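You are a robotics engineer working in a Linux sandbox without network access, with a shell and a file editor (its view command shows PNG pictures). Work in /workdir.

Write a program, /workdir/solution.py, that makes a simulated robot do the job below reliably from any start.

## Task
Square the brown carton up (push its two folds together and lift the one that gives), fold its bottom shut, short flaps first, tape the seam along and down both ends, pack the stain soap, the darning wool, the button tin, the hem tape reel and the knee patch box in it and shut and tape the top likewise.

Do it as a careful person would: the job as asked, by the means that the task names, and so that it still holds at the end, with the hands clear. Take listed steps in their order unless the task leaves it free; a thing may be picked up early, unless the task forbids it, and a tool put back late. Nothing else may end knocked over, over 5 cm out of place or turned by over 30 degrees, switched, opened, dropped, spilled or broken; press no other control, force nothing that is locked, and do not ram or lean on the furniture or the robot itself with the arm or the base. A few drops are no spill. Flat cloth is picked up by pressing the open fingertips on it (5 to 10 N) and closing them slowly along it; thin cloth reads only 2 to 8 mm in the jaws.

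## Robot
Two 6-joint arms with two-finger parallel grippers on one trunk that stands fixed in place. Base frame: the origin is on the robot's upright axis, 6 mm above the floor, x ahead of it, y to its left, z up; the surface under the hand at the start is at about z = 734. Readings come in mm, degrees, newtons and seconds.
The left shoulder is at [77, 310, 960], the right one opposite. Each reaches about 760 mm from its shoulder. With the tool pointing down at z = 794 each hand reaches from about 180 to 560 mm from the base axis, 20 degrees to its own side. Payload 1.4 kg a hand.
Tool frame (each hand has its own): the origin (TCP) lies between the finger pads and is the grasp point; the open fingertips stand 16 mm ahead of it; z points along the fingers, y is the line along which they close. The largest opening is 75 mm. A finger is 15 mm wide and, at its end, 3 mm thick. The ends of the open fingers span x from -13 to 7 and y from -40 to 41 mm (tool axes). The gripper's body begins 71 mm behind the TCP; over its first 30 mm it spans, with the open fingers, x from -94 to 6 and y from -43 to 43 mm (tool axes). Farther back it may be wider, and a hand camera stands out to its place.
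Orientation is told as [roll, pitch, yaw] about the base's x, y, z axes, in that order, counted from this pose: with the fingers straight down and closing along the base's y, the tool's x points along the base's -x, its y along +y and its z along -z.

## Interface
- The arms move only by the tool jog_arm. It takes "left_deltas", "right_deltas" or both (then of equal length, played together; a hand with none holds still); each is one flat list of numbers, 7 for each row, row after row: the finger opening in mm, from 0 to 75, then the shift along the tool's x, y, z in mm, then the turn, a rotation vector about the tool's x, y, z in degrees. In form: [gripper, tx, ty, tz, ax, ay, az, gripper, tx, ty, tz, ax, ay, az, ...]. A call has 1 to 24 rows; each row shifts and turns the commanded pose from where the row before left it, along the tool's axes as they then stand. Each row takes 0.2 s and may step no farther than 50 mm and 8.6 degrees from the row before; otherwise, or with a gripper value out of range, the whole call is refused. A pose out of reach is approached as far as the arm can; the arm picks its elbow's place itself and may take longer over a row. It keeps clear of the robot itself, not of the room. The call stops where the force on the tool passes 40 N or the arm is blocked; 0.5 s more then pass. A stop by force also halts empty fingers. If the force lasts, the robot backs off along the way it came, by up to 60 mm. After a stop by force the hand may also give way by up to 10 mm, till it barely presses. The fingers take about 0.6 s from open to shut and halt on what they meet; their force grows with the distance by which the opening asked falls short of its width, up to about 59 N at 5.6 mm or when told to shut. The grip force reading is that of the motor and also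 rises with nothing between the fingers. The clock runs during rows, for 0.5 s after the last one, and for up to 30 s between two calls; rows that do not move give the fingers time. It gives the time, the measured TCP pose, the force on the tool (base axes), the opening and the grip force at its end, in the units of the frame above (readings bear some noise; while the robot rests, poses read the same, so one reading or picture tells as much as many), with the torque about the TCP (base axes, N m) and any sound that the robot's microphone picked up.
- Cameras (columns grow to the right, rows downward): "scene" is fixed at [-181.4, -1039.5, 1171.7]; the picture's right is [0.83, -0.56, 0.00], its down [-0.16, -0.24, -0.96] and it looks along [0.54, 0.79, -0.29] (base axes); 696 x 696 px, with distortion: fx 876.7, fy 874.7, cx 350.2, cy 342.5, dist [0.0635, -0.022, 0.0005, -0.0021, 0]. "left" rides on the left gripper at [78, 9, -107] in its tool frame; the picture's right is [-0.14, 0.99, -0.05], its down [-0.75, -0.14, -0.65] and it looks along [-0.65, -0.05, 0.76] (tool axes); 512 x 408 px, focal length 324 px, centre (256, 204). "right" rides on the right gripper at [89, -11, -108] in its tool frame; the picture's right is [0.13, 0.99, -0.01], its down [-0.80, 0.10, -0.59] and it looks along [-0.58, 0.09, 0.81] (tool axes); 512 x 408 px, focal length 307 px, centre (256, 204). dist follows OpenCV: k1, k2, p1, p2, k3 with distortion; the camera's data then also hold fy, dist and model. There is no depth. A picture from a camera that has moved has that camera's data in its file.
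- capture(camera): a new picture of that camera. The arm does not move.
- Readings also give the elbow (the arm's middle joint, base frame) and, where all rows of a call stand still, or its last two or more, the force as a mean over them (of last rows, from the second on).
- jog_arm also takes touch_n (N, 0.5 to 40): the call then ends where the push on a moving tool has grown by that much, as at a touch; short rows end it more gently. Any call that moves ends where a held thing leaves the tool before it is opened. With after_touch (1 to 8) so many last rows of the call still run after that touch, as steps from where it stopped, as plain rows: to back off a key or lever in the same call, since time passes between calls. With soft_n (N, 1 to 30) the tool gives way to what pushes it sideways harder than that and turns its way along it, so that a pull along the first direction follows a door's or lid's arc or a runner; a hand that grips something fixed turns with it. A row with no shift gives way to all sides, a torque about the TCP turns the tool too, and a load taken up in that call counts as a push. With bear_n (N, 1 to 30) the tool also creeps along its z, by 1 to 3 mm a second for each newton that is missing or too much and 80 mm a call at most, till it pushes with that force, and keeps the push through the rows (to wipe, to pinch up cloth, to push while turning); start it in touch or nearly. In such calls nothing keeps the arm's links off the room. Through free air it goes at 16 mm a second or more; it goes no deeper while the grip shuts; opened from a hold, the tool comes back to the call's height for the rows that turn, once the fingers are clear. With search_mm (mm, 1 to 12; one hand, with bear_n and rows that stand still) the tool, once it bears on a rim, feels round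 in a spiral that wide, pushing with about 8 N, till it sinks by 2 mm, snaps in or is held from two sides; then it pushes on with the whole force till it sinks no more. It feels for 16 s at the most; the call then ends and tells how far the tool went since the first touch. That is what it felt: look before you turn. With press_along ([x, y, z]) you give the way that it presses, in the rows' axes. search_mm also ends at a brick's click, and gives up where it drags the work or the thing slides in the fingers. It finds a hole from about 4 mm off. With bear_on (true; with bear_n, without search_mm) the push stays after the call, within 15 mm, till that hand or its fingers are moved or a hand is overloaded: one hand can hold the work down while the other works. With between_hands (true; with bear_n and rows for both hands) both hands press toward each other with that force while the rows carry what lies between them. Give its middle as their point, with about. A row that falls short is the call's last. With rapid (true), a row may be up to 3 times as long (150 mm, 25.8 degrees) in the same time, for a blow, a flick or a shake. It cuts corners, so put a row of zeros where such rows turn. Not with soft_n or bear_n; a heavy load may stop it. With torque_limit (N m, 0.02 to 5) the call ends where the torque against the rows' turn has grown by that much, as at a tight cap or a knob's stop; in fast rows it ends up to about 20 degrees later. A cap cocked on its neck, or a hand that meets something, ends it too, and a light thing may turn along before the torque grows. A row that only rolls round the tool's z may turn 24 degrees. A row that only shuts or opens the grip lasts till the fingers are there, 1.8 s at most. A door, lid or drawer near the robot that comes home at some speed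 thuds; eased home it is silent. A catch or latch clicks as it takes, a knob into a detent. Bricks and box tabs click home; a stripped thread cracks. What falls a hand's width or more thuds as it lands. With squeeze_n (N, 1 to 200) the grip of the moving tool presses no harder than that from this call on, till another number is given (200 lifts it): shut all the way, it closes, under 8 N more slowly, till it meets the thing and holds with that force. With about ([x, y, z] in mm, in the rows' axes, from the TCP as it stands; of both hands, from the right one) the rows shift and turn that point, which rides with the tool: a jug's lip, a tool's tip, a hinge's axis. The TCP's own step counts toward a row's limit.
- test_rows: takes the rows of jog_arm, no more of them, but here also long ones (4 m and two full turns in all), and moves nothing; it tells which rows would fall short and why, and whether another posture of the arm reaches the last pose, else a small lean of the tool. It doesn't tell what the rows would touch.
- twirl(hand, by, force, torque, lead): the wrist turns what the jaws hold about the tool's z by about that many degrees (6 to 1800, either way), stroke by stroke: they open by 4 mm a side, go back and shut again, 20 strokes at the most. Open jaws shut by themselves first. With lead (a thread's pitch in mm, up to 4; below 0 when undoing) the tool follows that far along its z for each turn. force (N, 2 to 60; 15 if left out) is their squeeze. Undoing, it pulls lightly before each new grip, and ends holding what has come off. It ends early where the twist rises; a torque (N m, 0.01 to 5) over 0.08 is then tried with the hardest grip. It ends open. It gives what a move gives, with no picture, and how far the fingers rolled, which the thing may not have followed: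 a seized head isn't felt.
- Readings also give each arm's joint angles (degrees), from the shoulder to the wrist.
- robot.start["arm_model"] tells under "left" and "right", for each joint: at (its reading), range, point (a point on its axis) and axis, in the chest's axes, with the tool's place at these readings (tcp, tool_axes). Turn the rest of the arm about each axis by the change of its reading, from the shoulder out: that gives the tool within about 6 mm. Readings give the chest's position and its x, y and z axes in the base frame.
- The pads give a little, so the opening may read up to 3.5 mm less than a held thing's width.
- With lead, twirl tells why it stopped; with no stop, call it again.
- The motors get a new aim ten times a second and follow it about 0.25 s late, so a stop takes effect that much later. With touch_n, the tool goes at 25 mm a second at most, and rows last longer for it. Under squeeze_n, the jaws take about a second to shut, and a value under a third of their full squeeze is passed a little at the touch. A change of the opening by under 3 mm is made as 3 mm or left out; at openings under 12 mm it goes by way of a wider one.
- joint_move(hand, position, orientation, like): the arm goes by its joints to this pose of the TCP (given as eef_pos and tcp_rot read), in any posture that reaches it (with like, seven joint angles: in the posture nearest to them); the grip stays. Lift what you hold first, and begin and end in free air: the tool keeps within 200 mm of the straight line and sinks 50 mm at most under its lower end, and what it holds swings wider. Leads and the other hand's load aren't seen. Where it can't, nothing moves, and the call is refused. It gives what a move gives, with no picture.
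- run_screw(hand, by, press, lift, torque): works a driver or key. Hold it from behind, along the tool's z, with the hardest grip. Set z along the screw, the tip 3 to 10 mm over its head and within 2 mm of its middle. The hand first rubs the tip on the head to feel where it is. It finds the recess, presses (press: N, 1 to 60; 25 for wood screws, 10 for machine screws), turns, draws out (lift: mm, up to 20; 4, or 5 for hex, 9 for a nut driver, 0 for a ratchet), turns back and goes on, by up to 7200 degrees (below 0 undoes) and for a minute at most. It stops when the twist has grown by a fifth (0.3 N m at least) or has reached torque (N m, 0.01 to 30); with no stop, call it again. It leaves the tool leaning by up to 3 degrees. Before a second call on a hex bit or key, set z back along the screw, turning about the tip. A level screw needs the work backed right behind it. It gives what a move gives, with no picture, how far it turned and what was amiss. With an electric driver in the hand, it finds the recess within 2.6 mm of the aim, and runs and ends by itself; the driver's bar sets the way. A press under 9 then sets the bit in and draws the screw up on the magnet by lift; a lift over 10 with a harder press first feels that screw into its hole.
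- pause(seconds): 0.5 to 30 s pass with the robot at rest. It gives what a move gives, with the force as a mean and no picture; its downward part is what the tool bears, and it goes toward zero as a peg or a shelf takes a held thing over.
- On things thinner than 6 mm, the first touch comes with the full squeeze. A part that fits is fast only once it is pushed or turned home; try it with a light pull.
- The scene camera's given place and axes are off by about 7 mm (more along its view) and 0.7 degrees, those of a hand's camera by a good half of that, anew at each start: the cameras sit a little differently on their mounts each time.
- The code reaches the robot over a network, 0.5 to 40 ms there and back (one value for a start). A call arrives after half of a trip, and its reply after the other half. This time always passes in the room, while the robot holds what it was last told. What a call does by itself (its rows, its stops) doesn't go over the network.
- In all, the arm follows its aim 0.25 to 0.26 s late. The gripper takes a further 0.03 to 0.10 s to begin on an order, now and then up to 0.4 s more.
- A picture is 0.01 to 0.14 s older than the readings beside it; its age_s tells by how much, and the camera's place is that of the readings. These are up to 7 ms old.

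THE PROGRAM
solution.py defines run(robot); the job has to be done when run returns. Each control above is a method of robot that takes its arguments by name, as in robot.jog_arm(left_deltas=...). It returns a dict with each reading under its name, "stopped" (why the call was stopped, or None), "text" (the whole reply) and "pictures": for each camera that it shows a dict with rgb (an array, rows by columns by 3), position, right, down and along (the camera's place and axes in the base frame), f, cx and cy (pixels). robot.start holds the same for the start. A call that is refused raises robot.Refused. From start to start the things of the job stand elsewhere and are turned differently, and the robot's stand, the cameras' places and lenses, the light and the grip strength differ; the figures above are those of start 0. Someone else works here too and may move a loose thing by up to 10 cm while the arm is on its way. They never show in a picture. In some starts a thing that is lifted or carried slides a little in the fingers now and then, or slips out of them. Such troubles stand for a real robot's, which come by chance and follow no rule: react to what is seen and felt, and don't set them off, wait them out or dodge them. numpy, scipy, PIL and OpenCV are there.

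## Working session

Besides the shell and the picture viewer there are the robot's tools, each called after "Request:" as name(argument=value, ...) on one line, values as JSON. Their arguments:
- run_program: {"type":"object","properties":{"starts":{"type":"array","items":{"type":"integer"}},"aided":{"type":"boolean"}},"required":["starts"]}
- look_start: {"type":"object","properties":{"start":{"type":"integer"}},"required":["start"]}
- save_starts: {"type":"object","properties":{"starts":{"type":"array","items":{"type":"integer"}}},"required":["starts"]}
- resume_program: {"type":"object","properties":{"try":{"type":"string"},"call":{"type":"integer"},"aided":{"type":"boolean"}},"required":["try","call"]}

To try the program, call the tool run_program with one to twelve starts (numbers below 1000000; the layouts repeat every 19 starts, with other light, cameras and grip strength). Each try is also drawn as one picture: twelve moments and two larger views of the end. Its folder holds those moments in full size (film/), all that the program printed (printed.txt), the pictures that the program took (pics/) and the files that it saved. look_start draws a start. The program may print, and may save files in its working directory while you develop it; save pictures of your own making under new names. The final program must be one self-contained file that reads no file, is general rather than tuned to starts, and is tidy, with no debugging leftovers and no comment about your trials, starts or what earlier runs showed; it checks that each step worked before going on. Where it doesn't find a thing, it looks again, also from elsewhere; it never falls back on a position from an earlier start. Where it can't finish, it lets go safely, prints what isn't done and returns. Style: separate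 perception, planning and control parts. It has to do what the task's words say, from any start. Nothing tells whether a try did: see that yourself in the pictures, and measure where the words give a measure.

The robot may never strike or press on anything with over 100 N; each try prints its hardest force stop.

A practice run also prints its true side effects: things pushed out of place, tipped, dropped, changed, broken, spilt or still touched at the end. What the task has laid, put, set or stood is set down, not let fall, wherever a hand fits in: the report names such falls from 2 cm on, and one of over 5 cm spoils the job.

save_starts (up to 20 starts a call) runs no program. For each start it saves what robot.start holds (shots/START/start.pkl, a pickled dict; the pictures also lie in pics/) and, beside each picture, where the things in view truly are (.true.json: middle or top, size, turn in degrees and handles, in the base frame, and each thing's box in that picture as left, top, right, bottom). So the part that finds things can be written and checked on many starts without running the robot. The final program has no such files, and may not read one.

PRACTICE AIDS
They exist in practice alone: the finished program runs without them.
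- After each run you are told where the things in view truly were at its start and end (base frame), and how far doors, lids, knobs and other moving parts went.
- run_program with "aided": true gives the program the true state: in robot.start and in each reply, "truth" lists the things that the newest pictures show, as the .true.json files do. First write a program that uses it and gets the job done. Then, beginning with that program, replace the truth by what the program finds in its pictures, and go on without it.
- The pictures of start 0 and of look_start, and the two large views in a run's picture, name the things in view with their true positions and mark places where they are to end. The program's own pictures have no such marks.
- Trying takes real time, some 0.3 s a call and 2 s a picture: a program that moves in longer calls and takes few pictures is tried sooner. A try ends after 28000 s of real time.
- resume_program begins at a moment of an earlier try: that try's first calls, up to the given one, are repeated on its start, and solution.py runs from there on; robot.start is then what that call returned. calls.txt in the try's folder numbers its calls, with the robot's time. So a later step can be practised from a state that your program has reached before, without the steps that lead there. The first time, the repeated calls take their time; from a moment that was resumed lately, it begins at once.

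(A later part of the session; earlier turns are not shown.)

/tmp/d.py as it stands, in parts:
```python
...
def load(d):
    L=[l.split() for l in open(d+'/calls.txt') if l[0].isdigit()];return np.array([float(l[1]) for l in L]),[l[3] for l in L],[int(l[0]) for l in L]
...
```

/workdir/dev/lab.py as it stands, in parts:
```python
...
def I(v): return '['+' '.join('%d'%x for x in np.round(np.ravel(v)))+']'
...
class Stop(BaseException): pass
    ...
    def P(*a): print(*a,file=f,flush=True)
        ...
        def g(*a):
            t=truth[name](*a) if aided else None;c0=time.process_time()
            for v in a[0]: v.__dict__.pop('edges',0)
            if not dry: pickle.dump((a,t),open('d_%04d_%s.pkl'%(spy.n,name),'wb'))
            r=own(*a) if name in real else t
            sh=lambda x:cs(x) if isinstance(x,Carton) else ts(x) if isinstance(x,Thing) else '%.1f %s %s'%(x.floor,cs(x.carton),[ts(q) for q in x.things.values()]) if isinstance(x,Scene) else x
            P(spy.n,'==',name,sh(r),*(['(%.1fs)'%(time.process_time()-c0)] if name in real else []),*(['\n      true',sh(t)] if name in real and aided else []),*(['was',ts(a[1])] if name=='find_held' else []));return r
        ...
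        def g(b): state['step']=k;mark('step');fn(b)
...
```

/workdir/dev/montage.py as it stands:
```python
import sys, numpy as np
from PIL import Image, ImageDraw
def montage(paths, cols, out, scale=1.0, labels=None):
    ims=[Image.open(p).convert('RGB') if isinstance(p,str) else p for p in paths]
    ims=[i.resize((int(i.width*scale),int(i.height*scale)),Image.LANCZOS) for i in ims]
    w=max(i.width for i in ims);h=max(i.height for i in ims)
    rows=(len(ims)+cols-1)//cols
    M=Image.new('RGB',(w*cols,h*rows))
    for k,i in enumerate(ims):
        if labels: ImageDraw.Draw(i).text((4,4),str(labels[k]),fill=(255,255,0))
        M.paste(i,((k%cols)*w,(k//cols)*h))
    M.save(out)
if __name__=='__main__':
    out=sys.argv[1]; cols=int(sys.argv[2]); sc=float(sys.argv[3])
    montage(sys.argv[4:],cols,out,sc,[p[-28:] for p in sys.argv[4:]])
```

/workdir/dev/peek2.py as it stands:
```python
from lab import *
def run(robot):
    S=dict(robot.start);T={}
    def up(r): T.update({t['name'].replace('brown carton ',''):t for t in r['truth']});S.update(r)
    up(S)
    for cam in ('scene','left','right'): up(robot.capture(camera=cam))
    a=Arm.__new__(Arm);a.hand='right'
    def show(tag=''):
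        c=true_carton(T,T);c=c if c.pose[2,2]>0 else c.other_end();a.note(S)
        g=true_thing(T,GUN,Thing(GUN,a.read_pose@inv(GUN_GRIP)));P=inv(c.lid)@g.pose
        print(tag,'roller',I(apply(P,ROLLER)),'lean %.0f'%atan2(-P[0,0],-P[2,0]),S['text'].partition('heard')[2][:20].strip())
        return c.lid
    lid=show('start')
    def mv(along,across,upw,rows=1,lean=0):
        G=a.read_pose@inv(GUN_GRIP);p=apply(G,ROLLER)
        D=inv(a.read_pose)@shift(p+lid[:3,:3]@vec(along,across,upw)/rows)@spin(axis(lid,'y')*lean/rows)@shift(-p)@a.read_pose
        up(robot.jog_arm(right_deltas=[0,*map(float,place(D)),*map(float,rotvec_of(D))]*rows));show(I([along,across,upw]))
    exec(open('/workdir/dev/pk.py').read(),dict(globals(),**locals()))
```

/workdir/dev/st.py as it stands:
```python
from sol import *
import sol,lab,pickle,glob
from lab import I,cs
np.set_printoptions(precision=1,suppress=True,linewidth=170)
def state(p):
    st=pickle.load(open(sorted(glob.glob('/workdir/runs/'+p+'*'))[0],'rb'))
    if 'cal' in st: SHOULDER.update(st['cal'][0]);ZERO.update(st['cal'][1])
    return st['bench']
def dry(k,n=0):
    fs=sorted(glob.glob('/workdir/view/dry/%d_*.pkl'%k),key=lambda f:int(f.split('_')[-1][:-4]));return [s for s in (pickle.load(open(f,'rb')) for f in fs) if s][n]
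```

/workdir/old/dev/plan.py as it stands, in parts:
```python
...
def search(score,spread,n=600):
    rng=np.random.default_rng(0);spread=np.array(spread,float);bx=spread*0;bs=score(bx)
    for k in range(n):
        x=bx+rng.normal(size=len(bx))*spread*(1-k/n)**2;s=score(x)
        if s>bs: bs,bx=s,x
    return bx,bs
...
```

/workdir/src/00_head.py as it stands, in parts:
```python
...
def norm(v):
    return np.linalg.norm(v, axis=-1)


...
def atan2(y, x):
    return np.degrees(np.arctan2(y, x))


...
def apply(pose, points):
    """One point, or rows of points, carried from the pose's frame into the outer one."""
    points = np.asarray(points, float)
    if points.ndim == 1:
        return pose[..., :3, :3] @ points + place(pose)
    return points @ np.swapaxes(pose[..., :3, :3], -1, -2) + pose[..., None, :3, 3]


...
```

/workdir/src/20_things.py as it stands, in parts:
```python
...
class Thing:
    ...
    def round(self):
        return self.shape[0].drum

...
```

Request:
resume_program(try="082_start148", call=337, aided=true)

```text
start 148: the program ran to its end; ended at 729 s after 17 calls; force stops 0; side effects: parcel back bottom is still touched; parcel front bottom is still touched; parcel gun is still touched; picture: runs/093_start148/film.png
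truly, at the start (base frame, mm): brown carton middle [484.0, -26.0, 744.0], turned -86.0 degrees; stain soap middle [343.0, 260.0, 762.0], turned 78.0 degrees; brown carton inside top [440.0, -29.0, 821.0], turned -86.0 degrees; darning wool middle [426.0, 162.0, 768.0], turned -152.0 degrees; button tin middle [346.0, 158.0, 762.0], turned -164.0 degrees; hem tape reel middle [425.0, 247.0, 762.0], turned 105.0 degrees; knee patch box middle [516.0, 197.0, 759.0], turned -19.0 degrees; brown carton front bottom flap middle [396.0, -33.0, 744.0], turned to 0.0 degrees (shut 90.0, open 0.0); brown carton left bottom flap middle [397.0, 3.0, 751.0], turned to 0.0 degrees (shut 90.0, open 0.0); brown carton back bottom flap middle [407.0, -182.0, 753.0], turned to 0.0 degrees (shut 90.0, open 0.0); goods board middle [433.0, 205.0, 745.0], turned -84.0 degrees; brown carton right bottom flap middle [414.0, -217.0, 747.0], turned to -0.0 degrees (shut 90.0, open 0.0); brown carton left wall middle [481.0, 9.0, 751.0], turned to 2.0 degrees (shut 90.0, open 0.0); brown carton back wall middle [496.0, -175.0, 753.0], turned to 178.0 degrees (shut 90.0, open 0.0); brown carton right wall middle [498.0, -211.0, 747.0], turned to 2.0 degrees (shut 90.0, open 0.0); brown carton left top flap middle [566.0, 16.0, 751.0], turned to 0.0 degrees (shut 90.0, open 0.0)
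truly, at the end (base frame, mm): brown carton middle [492.0, -119.0, 869.0], turned 175.0 degrees; stain soap middle [343.0, 260.0, 762.0], turned 78.0 degrees; brown carton inside top [485.0, -196.0, 914.0], turned 175.0 degrees; darning wool middle [426.0, 162.0, 768.0], turned -152.0 degrees; button tin middle [346.0, 158.0, 762.0], turned -164.0 degrees; hem tape reel middle [425.0, 247.0, 762.0], turned 105.0 degrees; knee patch box middle [516.0, 197.0, 759.0], turned -19.0 degrees; brown carton back bottom flap middle [475.0, -234.0, 919.0], turned to 90.3 degrees (shut 90.0, open 0.0); brown carton front bottom flap middle [488.0, -157.0, 919.0], turned to 90.4 degrees (shut 90.0, open 0.0); brown carton right bottom flap middle [408.0, -190.0, 915.0], turned to 91.2 degrees (shut 90.0, open 0.0); red tape gun middle [544.0, -203.0, 1133.0], turned -5.0 degrees; brown carton left bottom flap middle [555.0, -201.0, 913.0], turned to 94.0 degrees (shut 90.0, open 0.0); brown carton back wall middle [471.0, -272.0, 869.0], turned to 92.6 degrees (shut 90.0, open 0.0); brown carton right wall middle [370.0, -185.0, 869.0], turned to 87.4 degrees (shut 90.0, open 0.0); brown carton left wall middle [593.0, -206.0, 869.0], turned to 87.4 degrees (shut 90.0, open 0.0); brown carton back top flap middle [471.0, -271.0, 780.0], turned to 0.8 degrees (shut 90.0, open 0.0)
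truly, parts that move: brown carton front bottom flap turns from 90 (shut) to 0 (open) degrees: 0 at the start, 0 to 90.4 on the way, 90.4 at the end; brown carton left bottom flap turns from 90 (shut) to 0 (open) degrees: 0 at the start, 0 to 94 on the way, 94 at the end; brown carton back bottom flap turns from 90 (shut) to 0 (open) degrees: 0 at the start, 0 to 90.3 on the way, 90.3 at the end; brown carton right bottom flap turns from 90 (shut) to 0 (open) degrees: -0 at the start, -0 to 91.2 on the way, 91.2 at the end; brown carton left wall turns from 90 (shut) to 0 (open) degrees: 2 at the start, 2 to 87.4 on the way, 87.4 at the end; brown carton back wall turns from 90 (shut) to 0 (open) degrees: 178 at the start, 92.5 to 178 on the way, 92.6 at the end; brown carton right wall turns from 90 (shut) to 0 (open) degrees: 2 at the start, 2 to 87.5 on the way, 87.4 at the end; brown carton left top flap turns from 90 (shut) to 0 (open) degrees: 0 at the start, 0 to 0 on the way, 0 at the end
start roller [-92 -3 16] lean 25 
[1 0 4] roller [-91 -3 18] lean 25 
[1 0 4] roller [-93 -3 21] lean 26 
[1 0 4] roller [-91 -3 21] lean 25 
[1 0 4] roller [-92 -3 23] lean 26 
[1 0 4] roller [-89 -3 24] lean 25 
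[1 0 4] roller [-89 -3 27] lean 25 
[1 0 4] roller [-87 -3 32] lean 25 
[1 0 4] roller [-87 -2 37] lean 25 
[1 0 4] roller [-86 -3 41] lean 25 
[1 0 4] roller [-82 -3 44] lean 24 
[1 0 4] roller [-82 -3 48] lean 25 
[1 0 4] roller [-80 -3 51] lean 25 
[1 0 4] roller [-79 -3 56] lean 25 
[1 0 4] roller [-78 -3 62] lean 25 : snap
```

```bash
cd /workdir && cat > dev/pk.py <<'E'
mv(8,0,-15,5,2)
for k in range(8):
    mv(5,0,-4)
    if 'snap' in S['text']: break
E
dev/g 083 148 318 345 | cut -c1-170 | head -50
```

```text
318 take:20 R[507 -489 748] m[-3 1 0] F[-1 0 0] g22
319 take:27 R[508 -489 748] m[-3 1 5] F[-2 1 5] g22 held[2 2 8]
320 take:27 R[500 -486 753] m[5 -2 3] F[0 0 6] g22 held[2 3 7]
321 take:28 R[503 -487 829] m[1 0 -1] F[0 0 5] g22 held[2 3 8]
324 go:48 R[586 -204 1084] m[-1 1 -1] F[0 0 4] g22 held[10 0 0]
325 == find_held None 
      true [621 -225 1059] y2 was [611 -225 1059] y-10
326 roll_alo:71 C[484 -203 869] y172 u[92 90 93 90] R[612 -221 864] m[3 -3 1] F[0 0 4] g22 held[9 -1 2]
327 roll_alo:71 R[607 -218 876] m[-4 -4 -11] F[-1 0 4] g22 held[5 0 4]
328 roll_alo:71 R[604 -218 877] m[-1 -5 -11] F[-5 1 2] g22 held[5 0 2]
329 roll_alo:71 R[601 -218 893] m[2 -5 -21] F[-4 1 3] g22 held[7 0 1]
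330 roll_alo:71 R[598 -217 884] m[5 -5 -1] F[-4 1 3] g22 held[9 0 1]
331 roll_alo:71 R[594 -216 894] m[9 -6 0] F[-3 1 3] g22 held[14 0 0]
332 roll_alo:71 R[597 -212 923] m[6 -10 -20] F[-3 0 3] g22 held[7 0 1]
333 roll_alo:71 R[602 -214 923] m[2 -8 -4] F[1 -1 3] g22 held[7 -2 4]
334 roll_alo:71 R[599 -217 944] m[-1 -5 -6] F[0 -1 4] g22 held[3 -1 6]
335 roll_alo:71 R[566 -214 932] m[15 -6 9] F[0 -1 4] g22 held[2 -1 6]
  # 336 ['heard: rip']
336 roll_alo:71 R[563 -213 928] m[12 -5 -2] F[0 0 0] g22 held[2 0 5]
337 roll_alo:71 R[565 -214 930] m[9 -4 -3] F[0 0 -7] g22 held[1 1 3]
338 roll_alo:71 R[564 -214 929] m[-2 -3 -2] F[-1 0 -7] g22 held[1 1 4]
  # 339 ['heard: rip']
339 roll_alo:71 R[547 -212 929] m[2 -2 -2] F[-1 0 -6] g22 held[1 1 3]
340 roll_alo:71 R[547 -211 929] m[2 -4 -2] F[0 -1 -6] g22 held[1 -1 4]
341 draw:112 L[482 -208 929] m[-2 4 -13] F[1 0 -8] g19
342 draw:113 L[467 -187 934] m[0 0 -3] F[0 0 -1] g19
343 draw:114 L[534 -151 933] m[-6 -2 1] F[-3 3 2] g0
344 draw:115 L[536 -152 929] m[-9 -1 -14] F[0 0 -2] g0
345 draw:116 C[484 -204 869] y172 u[92 90 93 90] L[536 -149 926] m[-9 -4 -11] F[-1 0 -19] g0
```

Request:
resume_program(try="082_start148", call=337, aided=true)

```text
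start 148: the program ran to its end; ended at 725 s after 10 calls; force stops 0; side effects: parcel back bottom is still touched; parcel front bottom is still touched; parcel gun is still touched; picture: runs/094_start148/film.png
truly, at the start (base frame, mm): brown carton middle [484.0, -26.0, 744.0], turned -86.0 degrees; stain soap middle [343.0, 260.0, 762.0], turned 78.0 degrees; brown carton inside top [440.0, -29.0, 821.0], turned -86.0 degrees; darning wool middle [426.0, 162.0, 768.0], turned -152.0 degrees; button tin middle [346.0, 158.0, 762.0], turned -164.0 degrees; hem tape reel middle [425.0, 247.0, 762.0], turned 105.0 degrees; knee patch box middle [516.0, 197.0, 759.0], turned -19.0 degrees; brown carton front bottom flap middle [396.0, -33.0, 744.0], turned to 0.0 degrees (shut 90.0, open 0.0); brown carton left bottom flap middle [397.0, 3.0, 751.0], turned to 0.0 degrees (shut 90.0, open 0.0); brown carton back bottom flap middle [407.0, -182.0, 753.0], turned to 0.0 degrees (shut 90.0, open 0.0); goods board middle [433.0, 205.0, 745.0], turned -84.0 degrees; brown carton right bottom flap middle [414.0, -217.0, 747.0], turned to -0.0 degrees (shut 90.0, open 0.0); brown carton left wall middle [481.0, 9.0, 751.0], turned to 2.0 degrees (shut 90.0, open 0.0); brown carton back wall middle [496.0, -175.0, 753.0], turned to 178.0 degrees (shut 90.0, open 0.0); brown carton right wall middle [498.0, -211.0, 747.0], turned to 2.0 degrees (shut 90.0, open 0.0); brown carton left top flap middle [566.0, 16.0, 751.0], turned to 0.0 degrees (shut 90.0, open 0.0)
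truly, at the end (base frame, mm): brown carton middle [492.0, -119.0, 869.0], turned 175.0 degrees; stain soap middle [343.0, 260.0, 762.0], turned 78.0 degrees; brown carton inside top [485.0, -196.0, 914.0], turned 175.0 degrees; darning wool middle [426.0, 162.0, 768.0], turned -152.0 degrees; button tin middle [346.0, 158.0, 762.0], turned -164.0 degrees; hem tape reel middle [425.0, 247.0, 762.0], turned 105.0 degrees; knee patch box middle [516.0, 197.0, 759.0], turned -19.0 degrees; brown carton back bottom flap middle [475.0, -234.0, 919.0], turned to 90.3 degrees (shut 90.0, open 0.0); brown carton front bottom flap middle [488.0, -157.0, 919.0], turned to 90.4 degrees (shut 90.0, open 0.0); brown carton right bottom flap middle [408.0, -190.0, 915.0], turned to 91.2 degrees (shut 90.0, open 0.0); red tape gun middle [525.0, -198.0, 1079.0], turned -4.0 degrees; brown carton left bottom flap middle [555.0, -201.0, 913.0], turned to 94.0 degrees (shut 90.0, open 0.0); brown carton back wall middle [471.0, -272.0, 869.0], turned to 92.6 degrees (shut 90.0, open 0.0); brown carton right wall middle [370.0, -185.0, 869.0], turned to 87.4 degrees (shut 90.0, open 0.0); brown carton left wall middle [593.0, -206.0, 869.0], turned to 87.4 degrees (shut 90.0, open 0.0); brown carton back top flap middle [471.0, -271.0, 780.0], turned to 0.8 degrees (shut 90.0, open 0.0)
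truly, parts that move: brown carton front bottom flap turns from 90 (shut) to 0 (open) degrees: 0 at the start, 0 to 90.4 on the way, 90.4 at the end; brown carton left bottom flap turns from 90 (shut) to 0 (open) degrees: 0 at the start, 0 to 94 on the way, 94 at the end; brown carton back bottom flap turns from 90 (shut) to 0 (open) degrees: 0 at the start, 0 to 90.3 on the way, 90.3 at the end; brown carton right bottom flap turns from 90 (shut) to 0 (open) degrees: -0 at the start, -0 to 91.2 on the way, 91.2 at the end; brown carton left wall turns from 90 (shut) to 0 (open) degrees: 2 at the start, 2 to 87.4 on the way, 87.4 at the end; brown carton back wall turns from 90 (shut) to 0 (open) degrees: 178 at the start, 92.5 to 178 on the way, 92.6 at the end; brown carton right wall turns from 90 (shut) to 0 (open) degrees: 2 at the start, 2 to 87.5 on the way, 87.4 at the end; brown carton left top flap turns from 90 (shut) to 0 (open) degrees: 0 at the start, 0 to 0 on the way, 0 at the end
start roller [-92 -3 16] lean 25 
[8 0 -15] roller [-89 -3 12] lean 28 
[5 0 -4] roller [-89 -3 12] lean 30 
[5 0 -4] roller [-90 -3 12] lean 31 
[5 0 -4] roller [-86 -3 12] lean 31 
[5 0 -4] roller [-84 -4 12] lean 32 
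[5 0 -4] roller [-83 -5 12] lean 33 
[5 0 -4] roller [-83 -7 13] lean 35 : snap, rip
```

```bash
cd /workdir && python3 - <<'E'
s=open('dev/peek2.py').read()
s=s.replace("""        print(tag,'roller',I(apply(P,ROLLER)),'lean %.0f'%atan2(-P[0,0],-P[2,0]),S['text'].partition('heard')[2][:20].strip())""","""        if 'grip' not in S: S['grip']=inv(a.read_pose)@g.pose;S['lid']=c.lid
        S['p']=p=apply(inv(S['lid'])@a.read_pose@S['grip'],ROLLER);S['t']=apply(P,ROLLER)
        print(tag,I(S['t']),np.round(p[:2],1),S['text'].partition('heard')[2][:20].strip(),file=open('log.txt','a'))""")
open('dev/peek2.py','w').write(s)
E
cat > dev/pk.py <<'E'
def note(t): print(t,file=open('log.txt','a'))
def goto(x,y,z,n=4):
    for _ in range(n):
        d=vec(x,y,z)-S['t']
        if norm(d)<3: break
        mv(*(d*vec(.9,.9,.6)),4)
def run_(name,d,n):
    note(name)
    for k in range(n):
        mv(*d)
        if 'snap' in S['text']: return True
def land():
    note('land')
    while S['t'][2]>13: mv(0,0,-5)
    mv(6,0,-14,3)
def again(x=-95):
    note('again');mv(0,0,50,6);mv(0,0,40,6);goto(x,0,25);land()
mv(8,0,-15,5,2);mv(6,0,-10,3)
run_('side',(0,-2,0),14)
again();run_('fwd',(4,0,0),7);run_('side',(0,2,0),14)
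again();run_('fwd',(4,0,0),7);run_('back',(-4,0,0),10)
again();run_('fwd',(4,0,0),7);run_('backside',(-4,2,0),10)
again(-100);run_('diag',(4,2.5,0),10)
E
```

```text
(no output)
```

Request:
resume_program(try="082_start148", call=337, aided=true)

```text
start 148: the program ran to its end; ended at 828 s after 125 calls; force stops 0; side effects: parcel back bottom is still touched; parcel front bottom is still touched; parcel gun is still touched; picture: runs/095_start148/film.png
truly, at the start (base frame, mm): brown carton middle [484.0, -26.0, 744.0], turned -86.0 degrees; stain soap middle [343.0, 260.0, 762.0], turned 78.0 degrees; brown carton inside top [440.0, -29.0, 821.0], turned -86.0 degrees; darning wool middle [426.0, 162.0, 768.0], turned -152.0 degrees; button tin middle [346.0, 158.0, 762.0], turned -164.0 degrees; hem tape reel middle [425.0, 247.0, 762.0], turned 105.0 degrees; knee patch box middle [516.0, 197.0, 759.0], turned -19.0 degrees; brown carton front bottom flap middle [396.0, -33.0, 744.0], turned to 0.0 degrees (shut 90.0, open 0.0); brown carton left bottom flap middle [397.0, 3.0, 751.0], turned to 0.0 degrees (shut 90.0, open 0.0); brown carton back bottom flap middle [407.0, -182.0, 753.0], turned to 0.0 degrees (shut 90.0, open 0.0); goods board middle [433.0, 205.0, 745.0], turned -84.0 degrees; brown carton right bottom flap middle [414.0, -217.0, 747.0], turned to -0.0 degrees (shut 90.0, open 0.0); brown carton left wall middle [481.0, 9.0, 751.0], turned to 2.0 degrees (shut 90.0, open 0.0); brown carton back wall middle [496.0, -175.0, 753.0], turned to 178.0 degrees (shut 90.0, open 0.0); brown carton right wall middle [498.0, -211.0, 747.0], turned to 2.0 degrees (shut 90.0, open 0.0); brown carton left top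 flap middle [566.0, 16.0, 751.0], turned to 0.0 degrees (shut 90.0, open 0.0)
truly, at the end (base frame, mm): brown carton middle [492.0, -119.0, 869.0], turned 175.0 degrees; stain soap middle [343.0, 260.0, 762.0], turned 78.0 degrees; brown carton inside top [485.0, -195.0, 914.0], turned 175.0 degrees; darning wool middle [426.0, 162.0, 768.0], turned -152.0 degrees; button tin middle [346.0, 158.0, 762.0], turned -164.0 degrees; hem tape reel middle [425.0, 247.0, 762.0], turned 105.0 degrees; knee patch box middle [516.0, 197.0, 759.0], turned -19.0 degrees; brown carton back bottom flap middle [475.0, -233.0, 919.0], turned to 90.3 degrees (shut 90.0, open 0.0); brown carton front bottom flap middle [488.0, -157.0, 919.0], turned to 90.4 degrees (shut 90.0, open 0.0); brown carton right bottom flap middle [408.0, -190.0, 915.0], turned to 91.2 degrees (shut 90.0, open 0.0); red tape gun middle [524.0, -223.0, 1080.0], turned -4.0 degrees; brown carton left bottom flap middle [555.0, -200.0, 913.0], turned to 94.2 degrees (shut 90.0, open 0.0); brown carton back wall middle [471.0, -271.0, 869.0], turned to 92.6 degrees (shut 90.0, open 0.0); brown carton right wall middle [370.0, -185.0, 869.0], turned to 87.4 degrees (shut 90.0, open 0.0); brown carton left wall middle [593.0, -205.0, 869.0], turned to 87.4 degrees (shut 90.0, open 0.0); brown carton back top flap middle [471.0, -271.0, 780.0], turned to 0.4 degrees (shut 90.0, open 0.0)
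truly, parts that move: brown carton front bottom flap turns from 90 (shut) to 0 (open) degrees: 0 at the start, 0 to 90.4 on the way, 90.4 at the end; brown carton left bottom flap turns from 90 (shut) to 0 (open) degrees: 0 at the start, 0 to 94.2 on the way, 94.2 at the end; brown carton back bottom flap turns from 90 (shut) to 0 (open) degrees: 0 at the start, 0 to 90.3 on the way, 90.3 at the end; brown carton right bottom flap turns from 90 (shut) to 0 (open) degrees: -0 at the start, -0 to 91.2 on the way, 91.2 at the end; brown carton left wall turns from 90 (shut) to 0 (open) degrees: 2 at the start, 2 to 87.4 on the way, 87.4 at the end; brown carton back wall turns from 90 (shut) to 0 (open) degrees: 178 at the start, 92.5 to 178 on the way, 92.6 at the end; brown carton right wall turns from 90 (shut) to 0 (open) degrees: 2 at the start, 2 to 87.5 on the way, 87.4 at the end; brown carton left top flap turns from 90 (shut) to 0 (open) degrees: 0 at the start, 0 to 0 on the way, 0 at the end
```

```bash
cd /workdir && cat runs/095_start148/log.txt | sed 's/^\[[^]]*\] //' | tr -s ' ' | tr '\n' '|' | cut -c1-6000
```

```text
start [-92 -3 16] [-91.7 -2.9] |[-90 -2 13] [-90. -3.4] |[-92 -4 12] [-93.5 -4.9] |side|[-95 -6 12] [-94.4 -6. ] |[-93 -7 12] [-95.1 -9.1] |[-94 -13 12] [-95.4 -11.9] |[-94 -14 12] [-95.5 -13.1] |[-94 -17 12] [-94.8 -16.7] |[-93 -19 12] [-94.7 -18.3] |[-93 -22 12] [-93.8 -22.1] |[-92 -24 13] [-92.6 -24.4] |[-91 -25 13] [-92.5 -25.5] |[-92 -31 13] [-91.5 -29.2] |[-91 -32 13] [-91. -31.2] |[-91 -34 13] [-90.7 -32.9] |[-90 -37 13] [-90.2 -35.7] |[-90 -39 13] [-89.7 -37.8] |again|[-80 -35 43] [-82.4 -34.1] |[-76 -35 99] [-78.1 -33.4] : snap|[-93 -4 62] [-94.5 -2.2] |[-92 -2 41] [-94.9 0.3] |[-98 -1 33] [-99.1 0.6] |[-95 0 21] [-96.1 1.9] |land|[-94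 0 16] [-95.3 1.8] |[-95 -1 12] [-97.9 1.5] |[-110 -11 11] [-111.7 -9. ] : rip|fwd|[-110 -12 11] [-111.6 -9.2] |[-109 -12 12] [-109.9 -9.2] |[-109 -12 12] [-109.5 -9.3] |[-104 -12 12] [-104.9 -9.2] |[-98 -12 12] [-100.1 -9. ] |[-94 -12 12] [-95.2 -9.4] |[-89 -12 12] [-89.5 -9.4] |side|[-89 -12 12] [-89.6 -9.3] |[-88 -10 12] [-90.5 -7.5] |[-89 -8 12] [-90.1 -4.7] |[-88 -6 12] [-90.1 -2.9] |[-88 -4 12] [-89.5 -1.2] |[-88 -2 12] [-89.2 -0.3] |[-87 0 12] [-88.5 1.3] |[-86 2 12] [-87.7 2.7] |[-86 4 13] [-86.7 4.7] : rip|[-84 6 12] [-85.7 6.4] |[-83 9 12] [-84.3 9.9] |[-83 11 13] [-82.9 12.6] |[-81 12 12] [-82.4 13.6] |[-81 15 13] [-82.1 15.9] |again|[-69 21 49] [-71.9 21.5] |[-65 22 87] [-68.7 22.2] |[-90 8 61] [-91.8 6.3] |[-99 1 43] [-99.1 1.1] |[-96 0 21] [-96.8 -0.3] |[-95 0 21] [-97.3 -0.1] |land|[-96 0 17] [-95.7 -0. ] |[-96 0 14] [-97.3 0. ] |[-101 -1 12] [-102.7 0.1] : rip|[-117 0 6] [-119.7 -0.5] |fwd|[-120 3 4] [-120.4 0.5] |[-122 2 5] [-120. 0.3] |[-120 2 6] [-118.7 0.9] |[-115 2 9] [-114.9 0.9] |[-109 3 11] [-109.2 0.3] |[-105 2 13] [-103.7 -0. ] |[-99 1 12] [-100.1 -0.8] |back|[-99 1 12] [-100.1 -0.7] |[-99 1 12] [-100.3 -0.6] |[-98 1 12] [-99.1 -0.5] |[-98 1 13] [-98.1 -0.7] |[-101 2 12] [-100.6 -0.7] |[-105 0 12] [-105. -0.9] |[-109 0 12] [-108.2 -1.7] |[-110 -1 11] [-111.4 -1.7] |[-115 0 10] [-116.2 -1.3] |[-118 -1 7] [-120.1 -1. ] |again|[-110 0 46] [-111.1 -0.9] |[-108 0 85] [-110.1 -0.8] |[-87 1 22] [-89.9 -1.2] |[-94 1 31] [-96.7 -0.8] |[-94 1 31] [-96.7 -0.8] |[-97 1 32] [-98. -1.] |land|[-100 2 34] [-101.8 -0.7] |[-101 0 30] [-103.3 -0.7] |[-102 -1 23] [-103. -1.2] |[-102 -2 18] [-103.2 -2.4] |[-104 -3 16] [-106.3 -2.8] |[-105 -3 11] [-107.8 -2.9] |[-123 -2 2] [-123.9 -3.2] |fwd|[-124 -2 1] [-124.2 -3. ] |[-122 0 4] [-122.1 -2.9] |[-121 0 4] [-121.1 -1.6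] |[-120 2 5] [-119.5 0. ] |[-118 1 9] [-116.7 0.2] |[-112 1 11] [-111.1 -0.5] |[-108 0 12] [-106.9 -1. ] |backside|[-108 0 12] [-107.1 -0.6] |[-108 0 12] [-107.6 0.6] |[-100 0 12] [-102.1 0.8] |[-101 -2 12] [-102.1 0.2] |[-102 -1 12] [-103.9 -0.2] |[-105 -2 12] [-106.7 0. ] |[-110 3 11] [-112.1 3.7] |[-112 4 9] [-115.6 5.1] |[-120 8 8] [-120.5 8.1] |[-119 9 4] [-122.4 10.1] |again|[-116 11 52] [-117.7 11.9] |[-120 13 89] [-116.8 12.5] |[-93 8 31] [-93.8 6.4] |[-100 1 32] [-100.7 -0.1] |[-99 -1 26] [-100.9 -0.5] |land|[-99 -1 22] [-101.1 -0.7] |[-101 1 16] [-100.2 -0.8] |[-102 -1 12] [-102.7 -0.9] |[-111 0 12] [-109.9 -0.9] |diag|[-110 2 12] [-110.1 -0.7] |[-108 1 12] [-108. 0.9] |[-103 1 12] [-103.7 1.5] |[-101 2 12] [-101.3 3.1] |[-97 5 12] [-99.6 5.8] |[-96 9 12] [-95.7 8.6] |[-91 11 13] [-91.8 11.7] |[-87 13 13] [-88. 14.] |[-83 17 12] [-84.6 17.1] |[-80 20 13] [-80.5 20.3] |
```

```bash
cd /workdir && cat dev/tapes.py; cat > dev/rips.py <<'E'
import sys,glob,re,numpy as np
for f in sorted(sum((glob.glob('/workdir/runs/%s/log.txt'%p) for p in sys.argv[1].split(',')),[])):
    L=open(f).read().split('\n');out=[];C=None;heard=''
    for l in L:
        m=re.search(r'C\[(\S+) (\S+) (\S+)\] y(\S+)',l)
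        if m and ('==' not in l): C=list(map(float,m.groups()))
        if l.startswith('  #'): heard='*'*('rip' in l)+'S'*('snap' in l);continue
        if 'roll_alo' in l and 'held' in l:
            p=np.array(re.search(r'R\[([^]]*)\]',l)[1].split(),float)+np.array(re.search(r'held\[([^]]*)\]',l)[1].split(),float)
            a=np.radians(C[3]);u=np.array([np.cos(a),np.sin(a)]);u*=-np.sign(u[0]);d=p[:2]-C[:2]
            al,up=d@u,p[2]-C[2]-52.5
            out.append(('%d'%up if al<-119 and up<0 else '%d'%al if 8<up<16 else '%d/%d'%(al,up))+heard)
        elif out and 'find_held' in l: print(f[14:26],' '.join(out[int(sys.argv[2]):int(sys.argv[3])]));out=[]
        heard=''
E
python3 dev/rips.py '081*,083*,08[456]*' 1 17
```

```text
"""true roller position relative to the true lid along each taping pass: dev/py dev/tapes.py RUNGLOB idx,idx,..."""
import glob,sys,re,numpy as np
N=lambda s:np.array([float(x) for x in s.split()])
idx=eval('['+sys.argv[2]+']');comp=(sys.argv[3:]+['xz'])[0]
for d in sorted(glob.glob('/workdir/runs/%s'%sys.argv[1])):
    C=None;rows=[];P=[]
    for l in open(d+'/log.txt'):
        m=re.match(r'\d+ \w+:\d+ C\[(.*?)\] y(-?\d+)',l)
        if m: C=N(m[1]);yaw=np.radians((float(m[2])+90)%180+90)
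        if 'roll_alo' in l:
            h=re.search(r'held\[(.*?)\]',l);p=N(re.search(r'R\[(.*?)\]',l)[1])+(N(h[1]) if h else 0)-C
            rows.append((p[0]*np.cos(yaw)+p[1]*np.sin(yaw),-p[0]*np.sin(yaw)+p[1]*np.cos(yaw),p[2]-52.5,C[0]))
        elif l.startswith('MARK') and rows: P.append(np.array(rows));rows=[]
    for R in P+([np.array(rows)] if rows else []):
        if len(R)>max(idx): print(d[-12:].replace('_start',':'),'slid %d'%(R[8,3]-R[0,3]),' '.join(','.join('%d'%R[i,'xyz'.index(c)] for c in comp) for i in idx))
081_start134 -46 -45 -35 -24* -16* -12 -125/4 -117/27 -84/20 -79* -81 -80 -64* -65 -50* -27*
081_start134 -51 -51 -25* -18* -12 -16 -128 -117/24 -87/18 -79* -79 -77 -69 -68 -53* -26*
081_start135 -46 -46 -38 -25* -4* 0 -121/5 -112/28 -83/21 -78* -79 -77 -63* -64 -55 -23*
081_start135 -49 -49 -30* -21 -7* -17 -124/3 -117/24 -87/19 -80* -80 -79 -66* -65 -51* -28*
081_start136 -56 -55 -47 -30* -21 -24 -2 -120/20 -90 -88* -88 -85 -70* -71 -58 -31*
081_start136 -56 -55 -31* -28 -13* -16 -129/4 -119/24 -85/20 -77* -78 -77 -68* -67 -54* -30*
081_start137 -51 -50 -40 -27* -11* -14 -126/4 -116/24 -84/18 -82* -82 -82 -68* -68 -51* -29*
081_start137 -55 -54 -32* -20 -10* -16 -127 -115/22 -84/19 -78* -79 -77 -65* -65 -52 -30*
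081_start138 -46 -45 -34 -23* -11* -13 -121/6 -110/25 -81/19 -73* -73 -72* -60 -60 -52* -26*
081_start138 -51 -51 -27* -20 -1* -11 -122/5 -115/27 -82/18 -77* -78 -76 -65* -65 -49 -24*
081_start139 -52 -49 -36 -25* -7* -18 -123/5 -118/23 -89 -86* -87 -86 -74 -74 -59* -33*
081_start139 -51 -51 -36* -32 -5* -19* -127/4 -120/20 -88 -86* -87 -85 -74* -74 -57* -30*
081_start140 -44 -43 -34 -32* -25 -10* -126/7 -117/21 -80/18 -78* -77 -77 -64* -65 -50* -24*
081_start140 -45 -46 -33* -33 -13* -15 -127/7 -116/25 -82/18 -77* -77 -77 -66* -64 -52* -27*
081_start141 -47 -46 -35 -21* -15 -14* -124/4 -117/22 -87/20 -82* -83 -82 -68* -68 -53* -25*
081_start141 -49 -48 -32* -17* -5 -16 -124/6 -118/29 -85/21 -77* -79 -76 -67* -68 -56* -28*
083_start144 -45 -43 -38 -21 -25 -9 -125/3 -121/27 -89/17 -82 -84 -82 -66 -66 -56* -29*
083_start144 -56 -56 -30* -29 -11* -20* -132/3 -122/18 -93 -92* -93 -91 -74* -75 -62* -35*
083_start148 -41 -42 -27 -36 -27 -120/2 -125/5 -118/28 -84/16 -81* -82 -81 -64* -64 -52* -24*
083_start148 -52 -53 -42* -30 -14* -18 -130/7 -119/20 -86 -82* -81 -81 -72 -73 -53* -30*
```

```bash
cd /workdir && grep -n "roll_alo\|heard" runs/083_start144/log.txt | head -24 | cut -c1-150; ls runs/083_start144 | grep d_0[34] | tr '\n' ' '; ls runs/083_start144/pics | wc -l; cat dev/legs.py; grep -n "taped" -B12 -A6 src/40_finding.py | head -80
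```

```text
289:322 roll_alo:71 R[594 -197 860] m[4 -4 1] F[1 0 4] g22 held[-1 1 5]
290:323 roll_alo:71 R[589 -198 868] m[-4 -1 -7] F[-1 0 4] g22 held[-1 4 4]
291:324 roll_alo:71 R[587 -196 869] m[-2 -4 -7] F[-5 0 4] g22 held[-1 2 5]
292:325 roll_alo:71 R[586 -195 875] m[0 -4 -7] F[-5 0 6] g22 held[-1 1 4]
293:326 roll_alo:71 R[585 -196 892] m[1 -4 -13] F[-4 0 4] g22 held[-2 2 4]
294:327 roll_alo:71 R[585 -196 889] m[1 -4 1] F[-5 0 5] g22 held[-2 1 3]
295:328 roll_alo:71 R[584 -195 903] m[2 -5 -3] F[-4 0 5] g22 held[0 1 5]
296:329 roll_alo:71 R[587 -199 916] m[-1 -1 -1] F[0 0 4] g22 held[-1 1 5]
297:330 roll_alo:71 R[582 -201 940] m[-1 1 -6] F[0 0 4] g22 held[0 1 5]
298:331 roll_alo:71 R[551 -197 930] m[13 -3 7] F[0 0 4] g22 held[-1 1 5]
299:332 roll_alo:71 C[461 -194 865] y178 t0 sq88 u[91 90 93 90] R[546 -194 925] m[12 -5 -3] F[0 0 0] g22 held[-2 1 4]
300:333 roll_alo:71 C[461 -194 865] y178 t0 sq88 u[92 90 94 90] R[547 -193 927] m[9 -6 -4] F[0 1 -7] g22 held[-1 1 3]
301:334 roll_alo:71 C[461 -194 865] y178 t0 sq88 u[92 90 96 90] R[545 -193 926] m[-1 -5 -3] F[-1 0 -7] g22 held[-1 1 3]
302:335 roll_alo:71 R[529 -194 925] m[2 -4 -2] F[-1 -1 -6] g22 held[-1 2 3]
303:336 roll_alo:71 R[529 -194 925] m[2 -4 -2] F[1 -1 -6] g22 held[-1 2 3]
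306:  # 339 ['heard: rip']
310:  # 342 ['heard: rip']
311:342 roll_alo:71 R[518 -201 926] m[-2 4 -3] F[-2 0 -6] g22 held[-1 1 2]
312:  # 343 ['heard: rip']
313:343 roll_alo:71 R[491 -199 927] m[0 3 -3] F[-2 0 -6] g22 held[-1 2 1]
314:  # 344 ['heard: rip']
315:344 roll_alo:71 R[458 -194 927] m[3 -1 -2] F[-1 0 -7] g22 held[0 1 1]
316:  # 345 ['heard: rip']
317:345 roll_alo:71 R[432 -193 928] m[-1 -1 -3] F[-2 0 -6] g22 held[-1 1 0]
d_0303_still_there.pkl d_0308_find_thing.pkl d_0310_still_there.pkl d_0321_find_held.pkl d_0366_find_held.pkl d_0378_find_carton.pkl d_0384_still_there.pkl d_0411_find_carton.pkl d_0414_still_there.pkl d_0424_find_carton.pkl d_0426_find_thing.pkl d_0428_still_there.pkl d_0447_find_thing.pkl d_0452_still_there.pkl d_0465_find_held.pkl d_0466_still_there.pkl d_0479_find_thing.pkl d_0481_find_thing.pkl d_0483_still_there.pkl 346
# rectified end walls with tape (10 mm ticks): rows = bottom near leg, bottom far leg, top near leg, [top far leg]
from st import *
import sys,os
def rect(w,c,k,down=False):
    x,z=np.meshgrid(np.arange(-45,45,.5),np.arange(52.5,-50,-.5))
    p=apply(inv(w.pose)@c.wall(k),vec(x,2,-z if down else z));uv=np.float32(p[...,:2]/p[...,2:]*w.focal+w.centre)
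    im=cv2.remap(w.rgb,uv[...,0],uv[...,1],cv2.INTER_LINEAR);im=np.uint8(np.clip(im*150./(1+np.median(im[...,0])),0,255));im[::20,:12]=255;return im
rows=[]
for d in sorted(glob.glob('/workdir/runs/%s_*'%sys.argv[1])):
    state(sorted(glob.glob(d+'/s_*.pkl'))[-1].split('runs/')[1]);row=[];up=False
    for f in sorted(glob.glob(d+'/d_*find_carton.pkl')):
        (v,sc,g,*_),t=pickle.load(open(f,'rb'))
        if g[0].shut and (len(row)!=1 or g[0].pose[2,2]<0):
            c=find_carton(v,sc,g)
            if not c: continue
            row.append(rect(v[1],c,min(SHORT,key=lambda k:c.wall(k)[0,3])))
    row=(row+[np.zeros((205,180,3),np.uint8)]*3)[:3]
    if os.path.exists(d+'/far.pkl'):
        w,c=pickle.load(open(d+'/far.pkl','rb'));row.append(rect(w,c,max(SHORT,key=lambda k:c.wall(k)[0,3])))
    rows.append(np.vstack(row))
n=max(len(r) for r in rows)
cv2.imwrite('/workdir/view/a.png',np.hstack([np.pad(r,((0,n-len(r)),(0,0),(0,0))) for r in rows])[...,::-1])
88-            walls = nudged(sheared(carton, carton.corner + x[..., 6]), x)
89-            return replace(walls, upper=tuple((carton.upper + x[..., 7:]).T))
90-        return match.refine(build, [20, 20, 2, .4, .4, 8, 5] + [4 if free_flaps else .5] * 4, blurs)
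91-
92-    free_flaps = guess.pose[2, 2] > .9 and not guess.shut
93-    peaks = match.sweep(guess, 130, 16, np.arange(-32, 33, 8), 6, 2)
94-    carton = match.best([refined(reshaped(peak, 4), (7, 6, 5, 4, 3, 3)) for peak in [guess] + peaks])
95-    return refined(reshaped(carton, 2), (3, 2, 2, 1.5, 1.5))
96-
97-
98-def find_carton(views, scene, guesses, carried=()):
99-    match = Match(views, guesses[0], scene.palette, [*scene.screens(), *carried])
100:    fits = [fit_carton(match, set_down(replace(guess, taped=False), scene.floor)) for guess in guesses]
101:    taped = [replace(fit, taped=True) for fit in fits
102-             if fit.shut and any(shows_tape(view, scene.palette[view.hand], fit) for view in views)]
103:    carton = match.best(list(filter(match.confirms, taped)) or fits)
104-    return carton if match.confirms(carton) else None
105-
106-
107-def find_thing(views, scene, guess, reach):
108-    """The thing within reach of where it was; a box may have been tipped over."""
109-    def fit(tipped):
```

```bash
cd /workdir && cat > /tmp/v.py <<'E'
from st import *
import sys
ims=[]
for f in sys.argv[1:]:
    (v,*_),t=pickle.load(open(glob.glob('/workdir/runs/'+f+'*')[0],'rb'));ims+=[w.rgb[::-1,::-1] for w in v]
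ims+=[0*ims[0]]*(-len(ims)%3)
cv2.imwrite('/workdir/view/a.png',np.vstack([np.hstack(ims[i:i+3]) for i in range(0,len(ims),3)])[...,::-1])
E
dev/py /tmp/v.py 083_start144/d_0378 083_start144/d_0424 083_start144/d_0411; grep -n "def shows_tape" -A16 src/40_finding.py
```

```text
65:def shows_tape(view, light, carton):
66-    """Whether the seam is of a deeper orange than the flaps beside it, nearly all the way."""
67-    on, off = (tint_of(view.colours(apply(carton.lid, vec(np.arange(-100, 101, 10)[:, None], np.r_[ys, -ys], 0)))
68-                       / light.white).mean(1) @ (1, .3) for ys in (np.arange(6, 13), np.arange(45, 59, 2)))
69-    return carton.pose[2, 2] > .9 and (on > off + 12).sum() > 4 + 3 * (on <= off + 12).sum()
70-
71-
72-def fit_carton(match, guess):
73-    """Search the carton's place, the angle of its walls and of each flap by turns, then refine them together."""
74-    def scan(build, values, blur):
75-        return build(values[match.score(build(values), blur).argmax()])
76-
77-    def reshaped(carton, blur):
78-        if carton.pose[2, 1] > .9:
79-            return scan(partial(sheared, carton), np.arange(2., 105, 2), blur)
80-        for k in LONG + SHORT if free_flaps else ():
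81-            angles = np.arange(-12., 96 if k in LONG else 115, 3)
```

View /workdir/view/a.png

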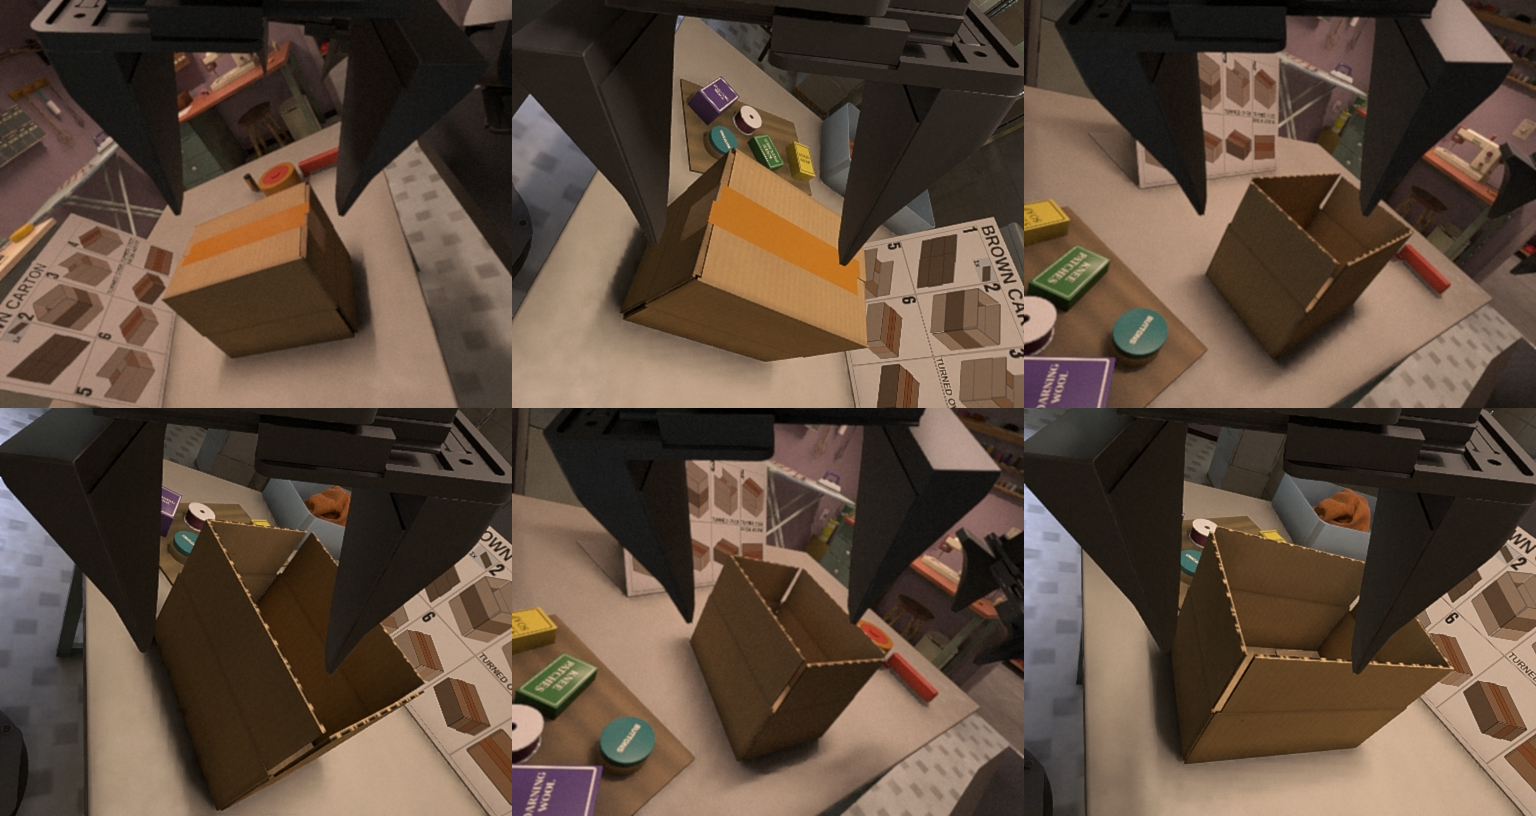

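```bash
cd /workdir
cat > dev/ends.py <<'E'
"""far end of the seam after each taping, unaided runs: ends.py RUNGLOB"""
import sys,glob,os,json,numpy as np
sys.path.insert(0,'/workdir/dev')
from montage import *
ims=[];lab=[]
for d in sorted(glob.glob('/workdir/runs/'+sys.argv[1])):
    L=[l.split() for l in open(d+'/calls.txt') if l[0].isdigit()]
    cap=[int(l[0]) for l in L if l[3]=='capture']
    fs=sorted(glob.glob(d+'/pics/*.png'),key=lambda f:int(os.path.basename(f).split('_')[0]))[3:]
    for k in range(1,len(cap)-2):
        if cap[k]-cap[k-1]>38 and 'right' in fs[k] and 'right' in fs[k-2]:
            f=fs[k+1];j=json.load(open(f[:-3]+'json'));im=Image.open(f).convert('RGB')
            p=np.array([545,-190,917 if cap[k]<600 else 842])-j['position'];u,v=[j['f']*(p@j[a])/(p@j['along'])+j[c] for a,c in(('right','cx'),('down','cy'))]
            ims.append(im.crop((u-80,v-60,u+80,v+60)).rotate(180).resize((240,180),Image.LANCZOS));lab.append('%s %d'%(d[-3:],cap[k]))
montage(ims,6,'/workdir/view/a.png',1,lab)
E
python3 dev/ends.py '08[27]_*'
```

```text
(no output)
```

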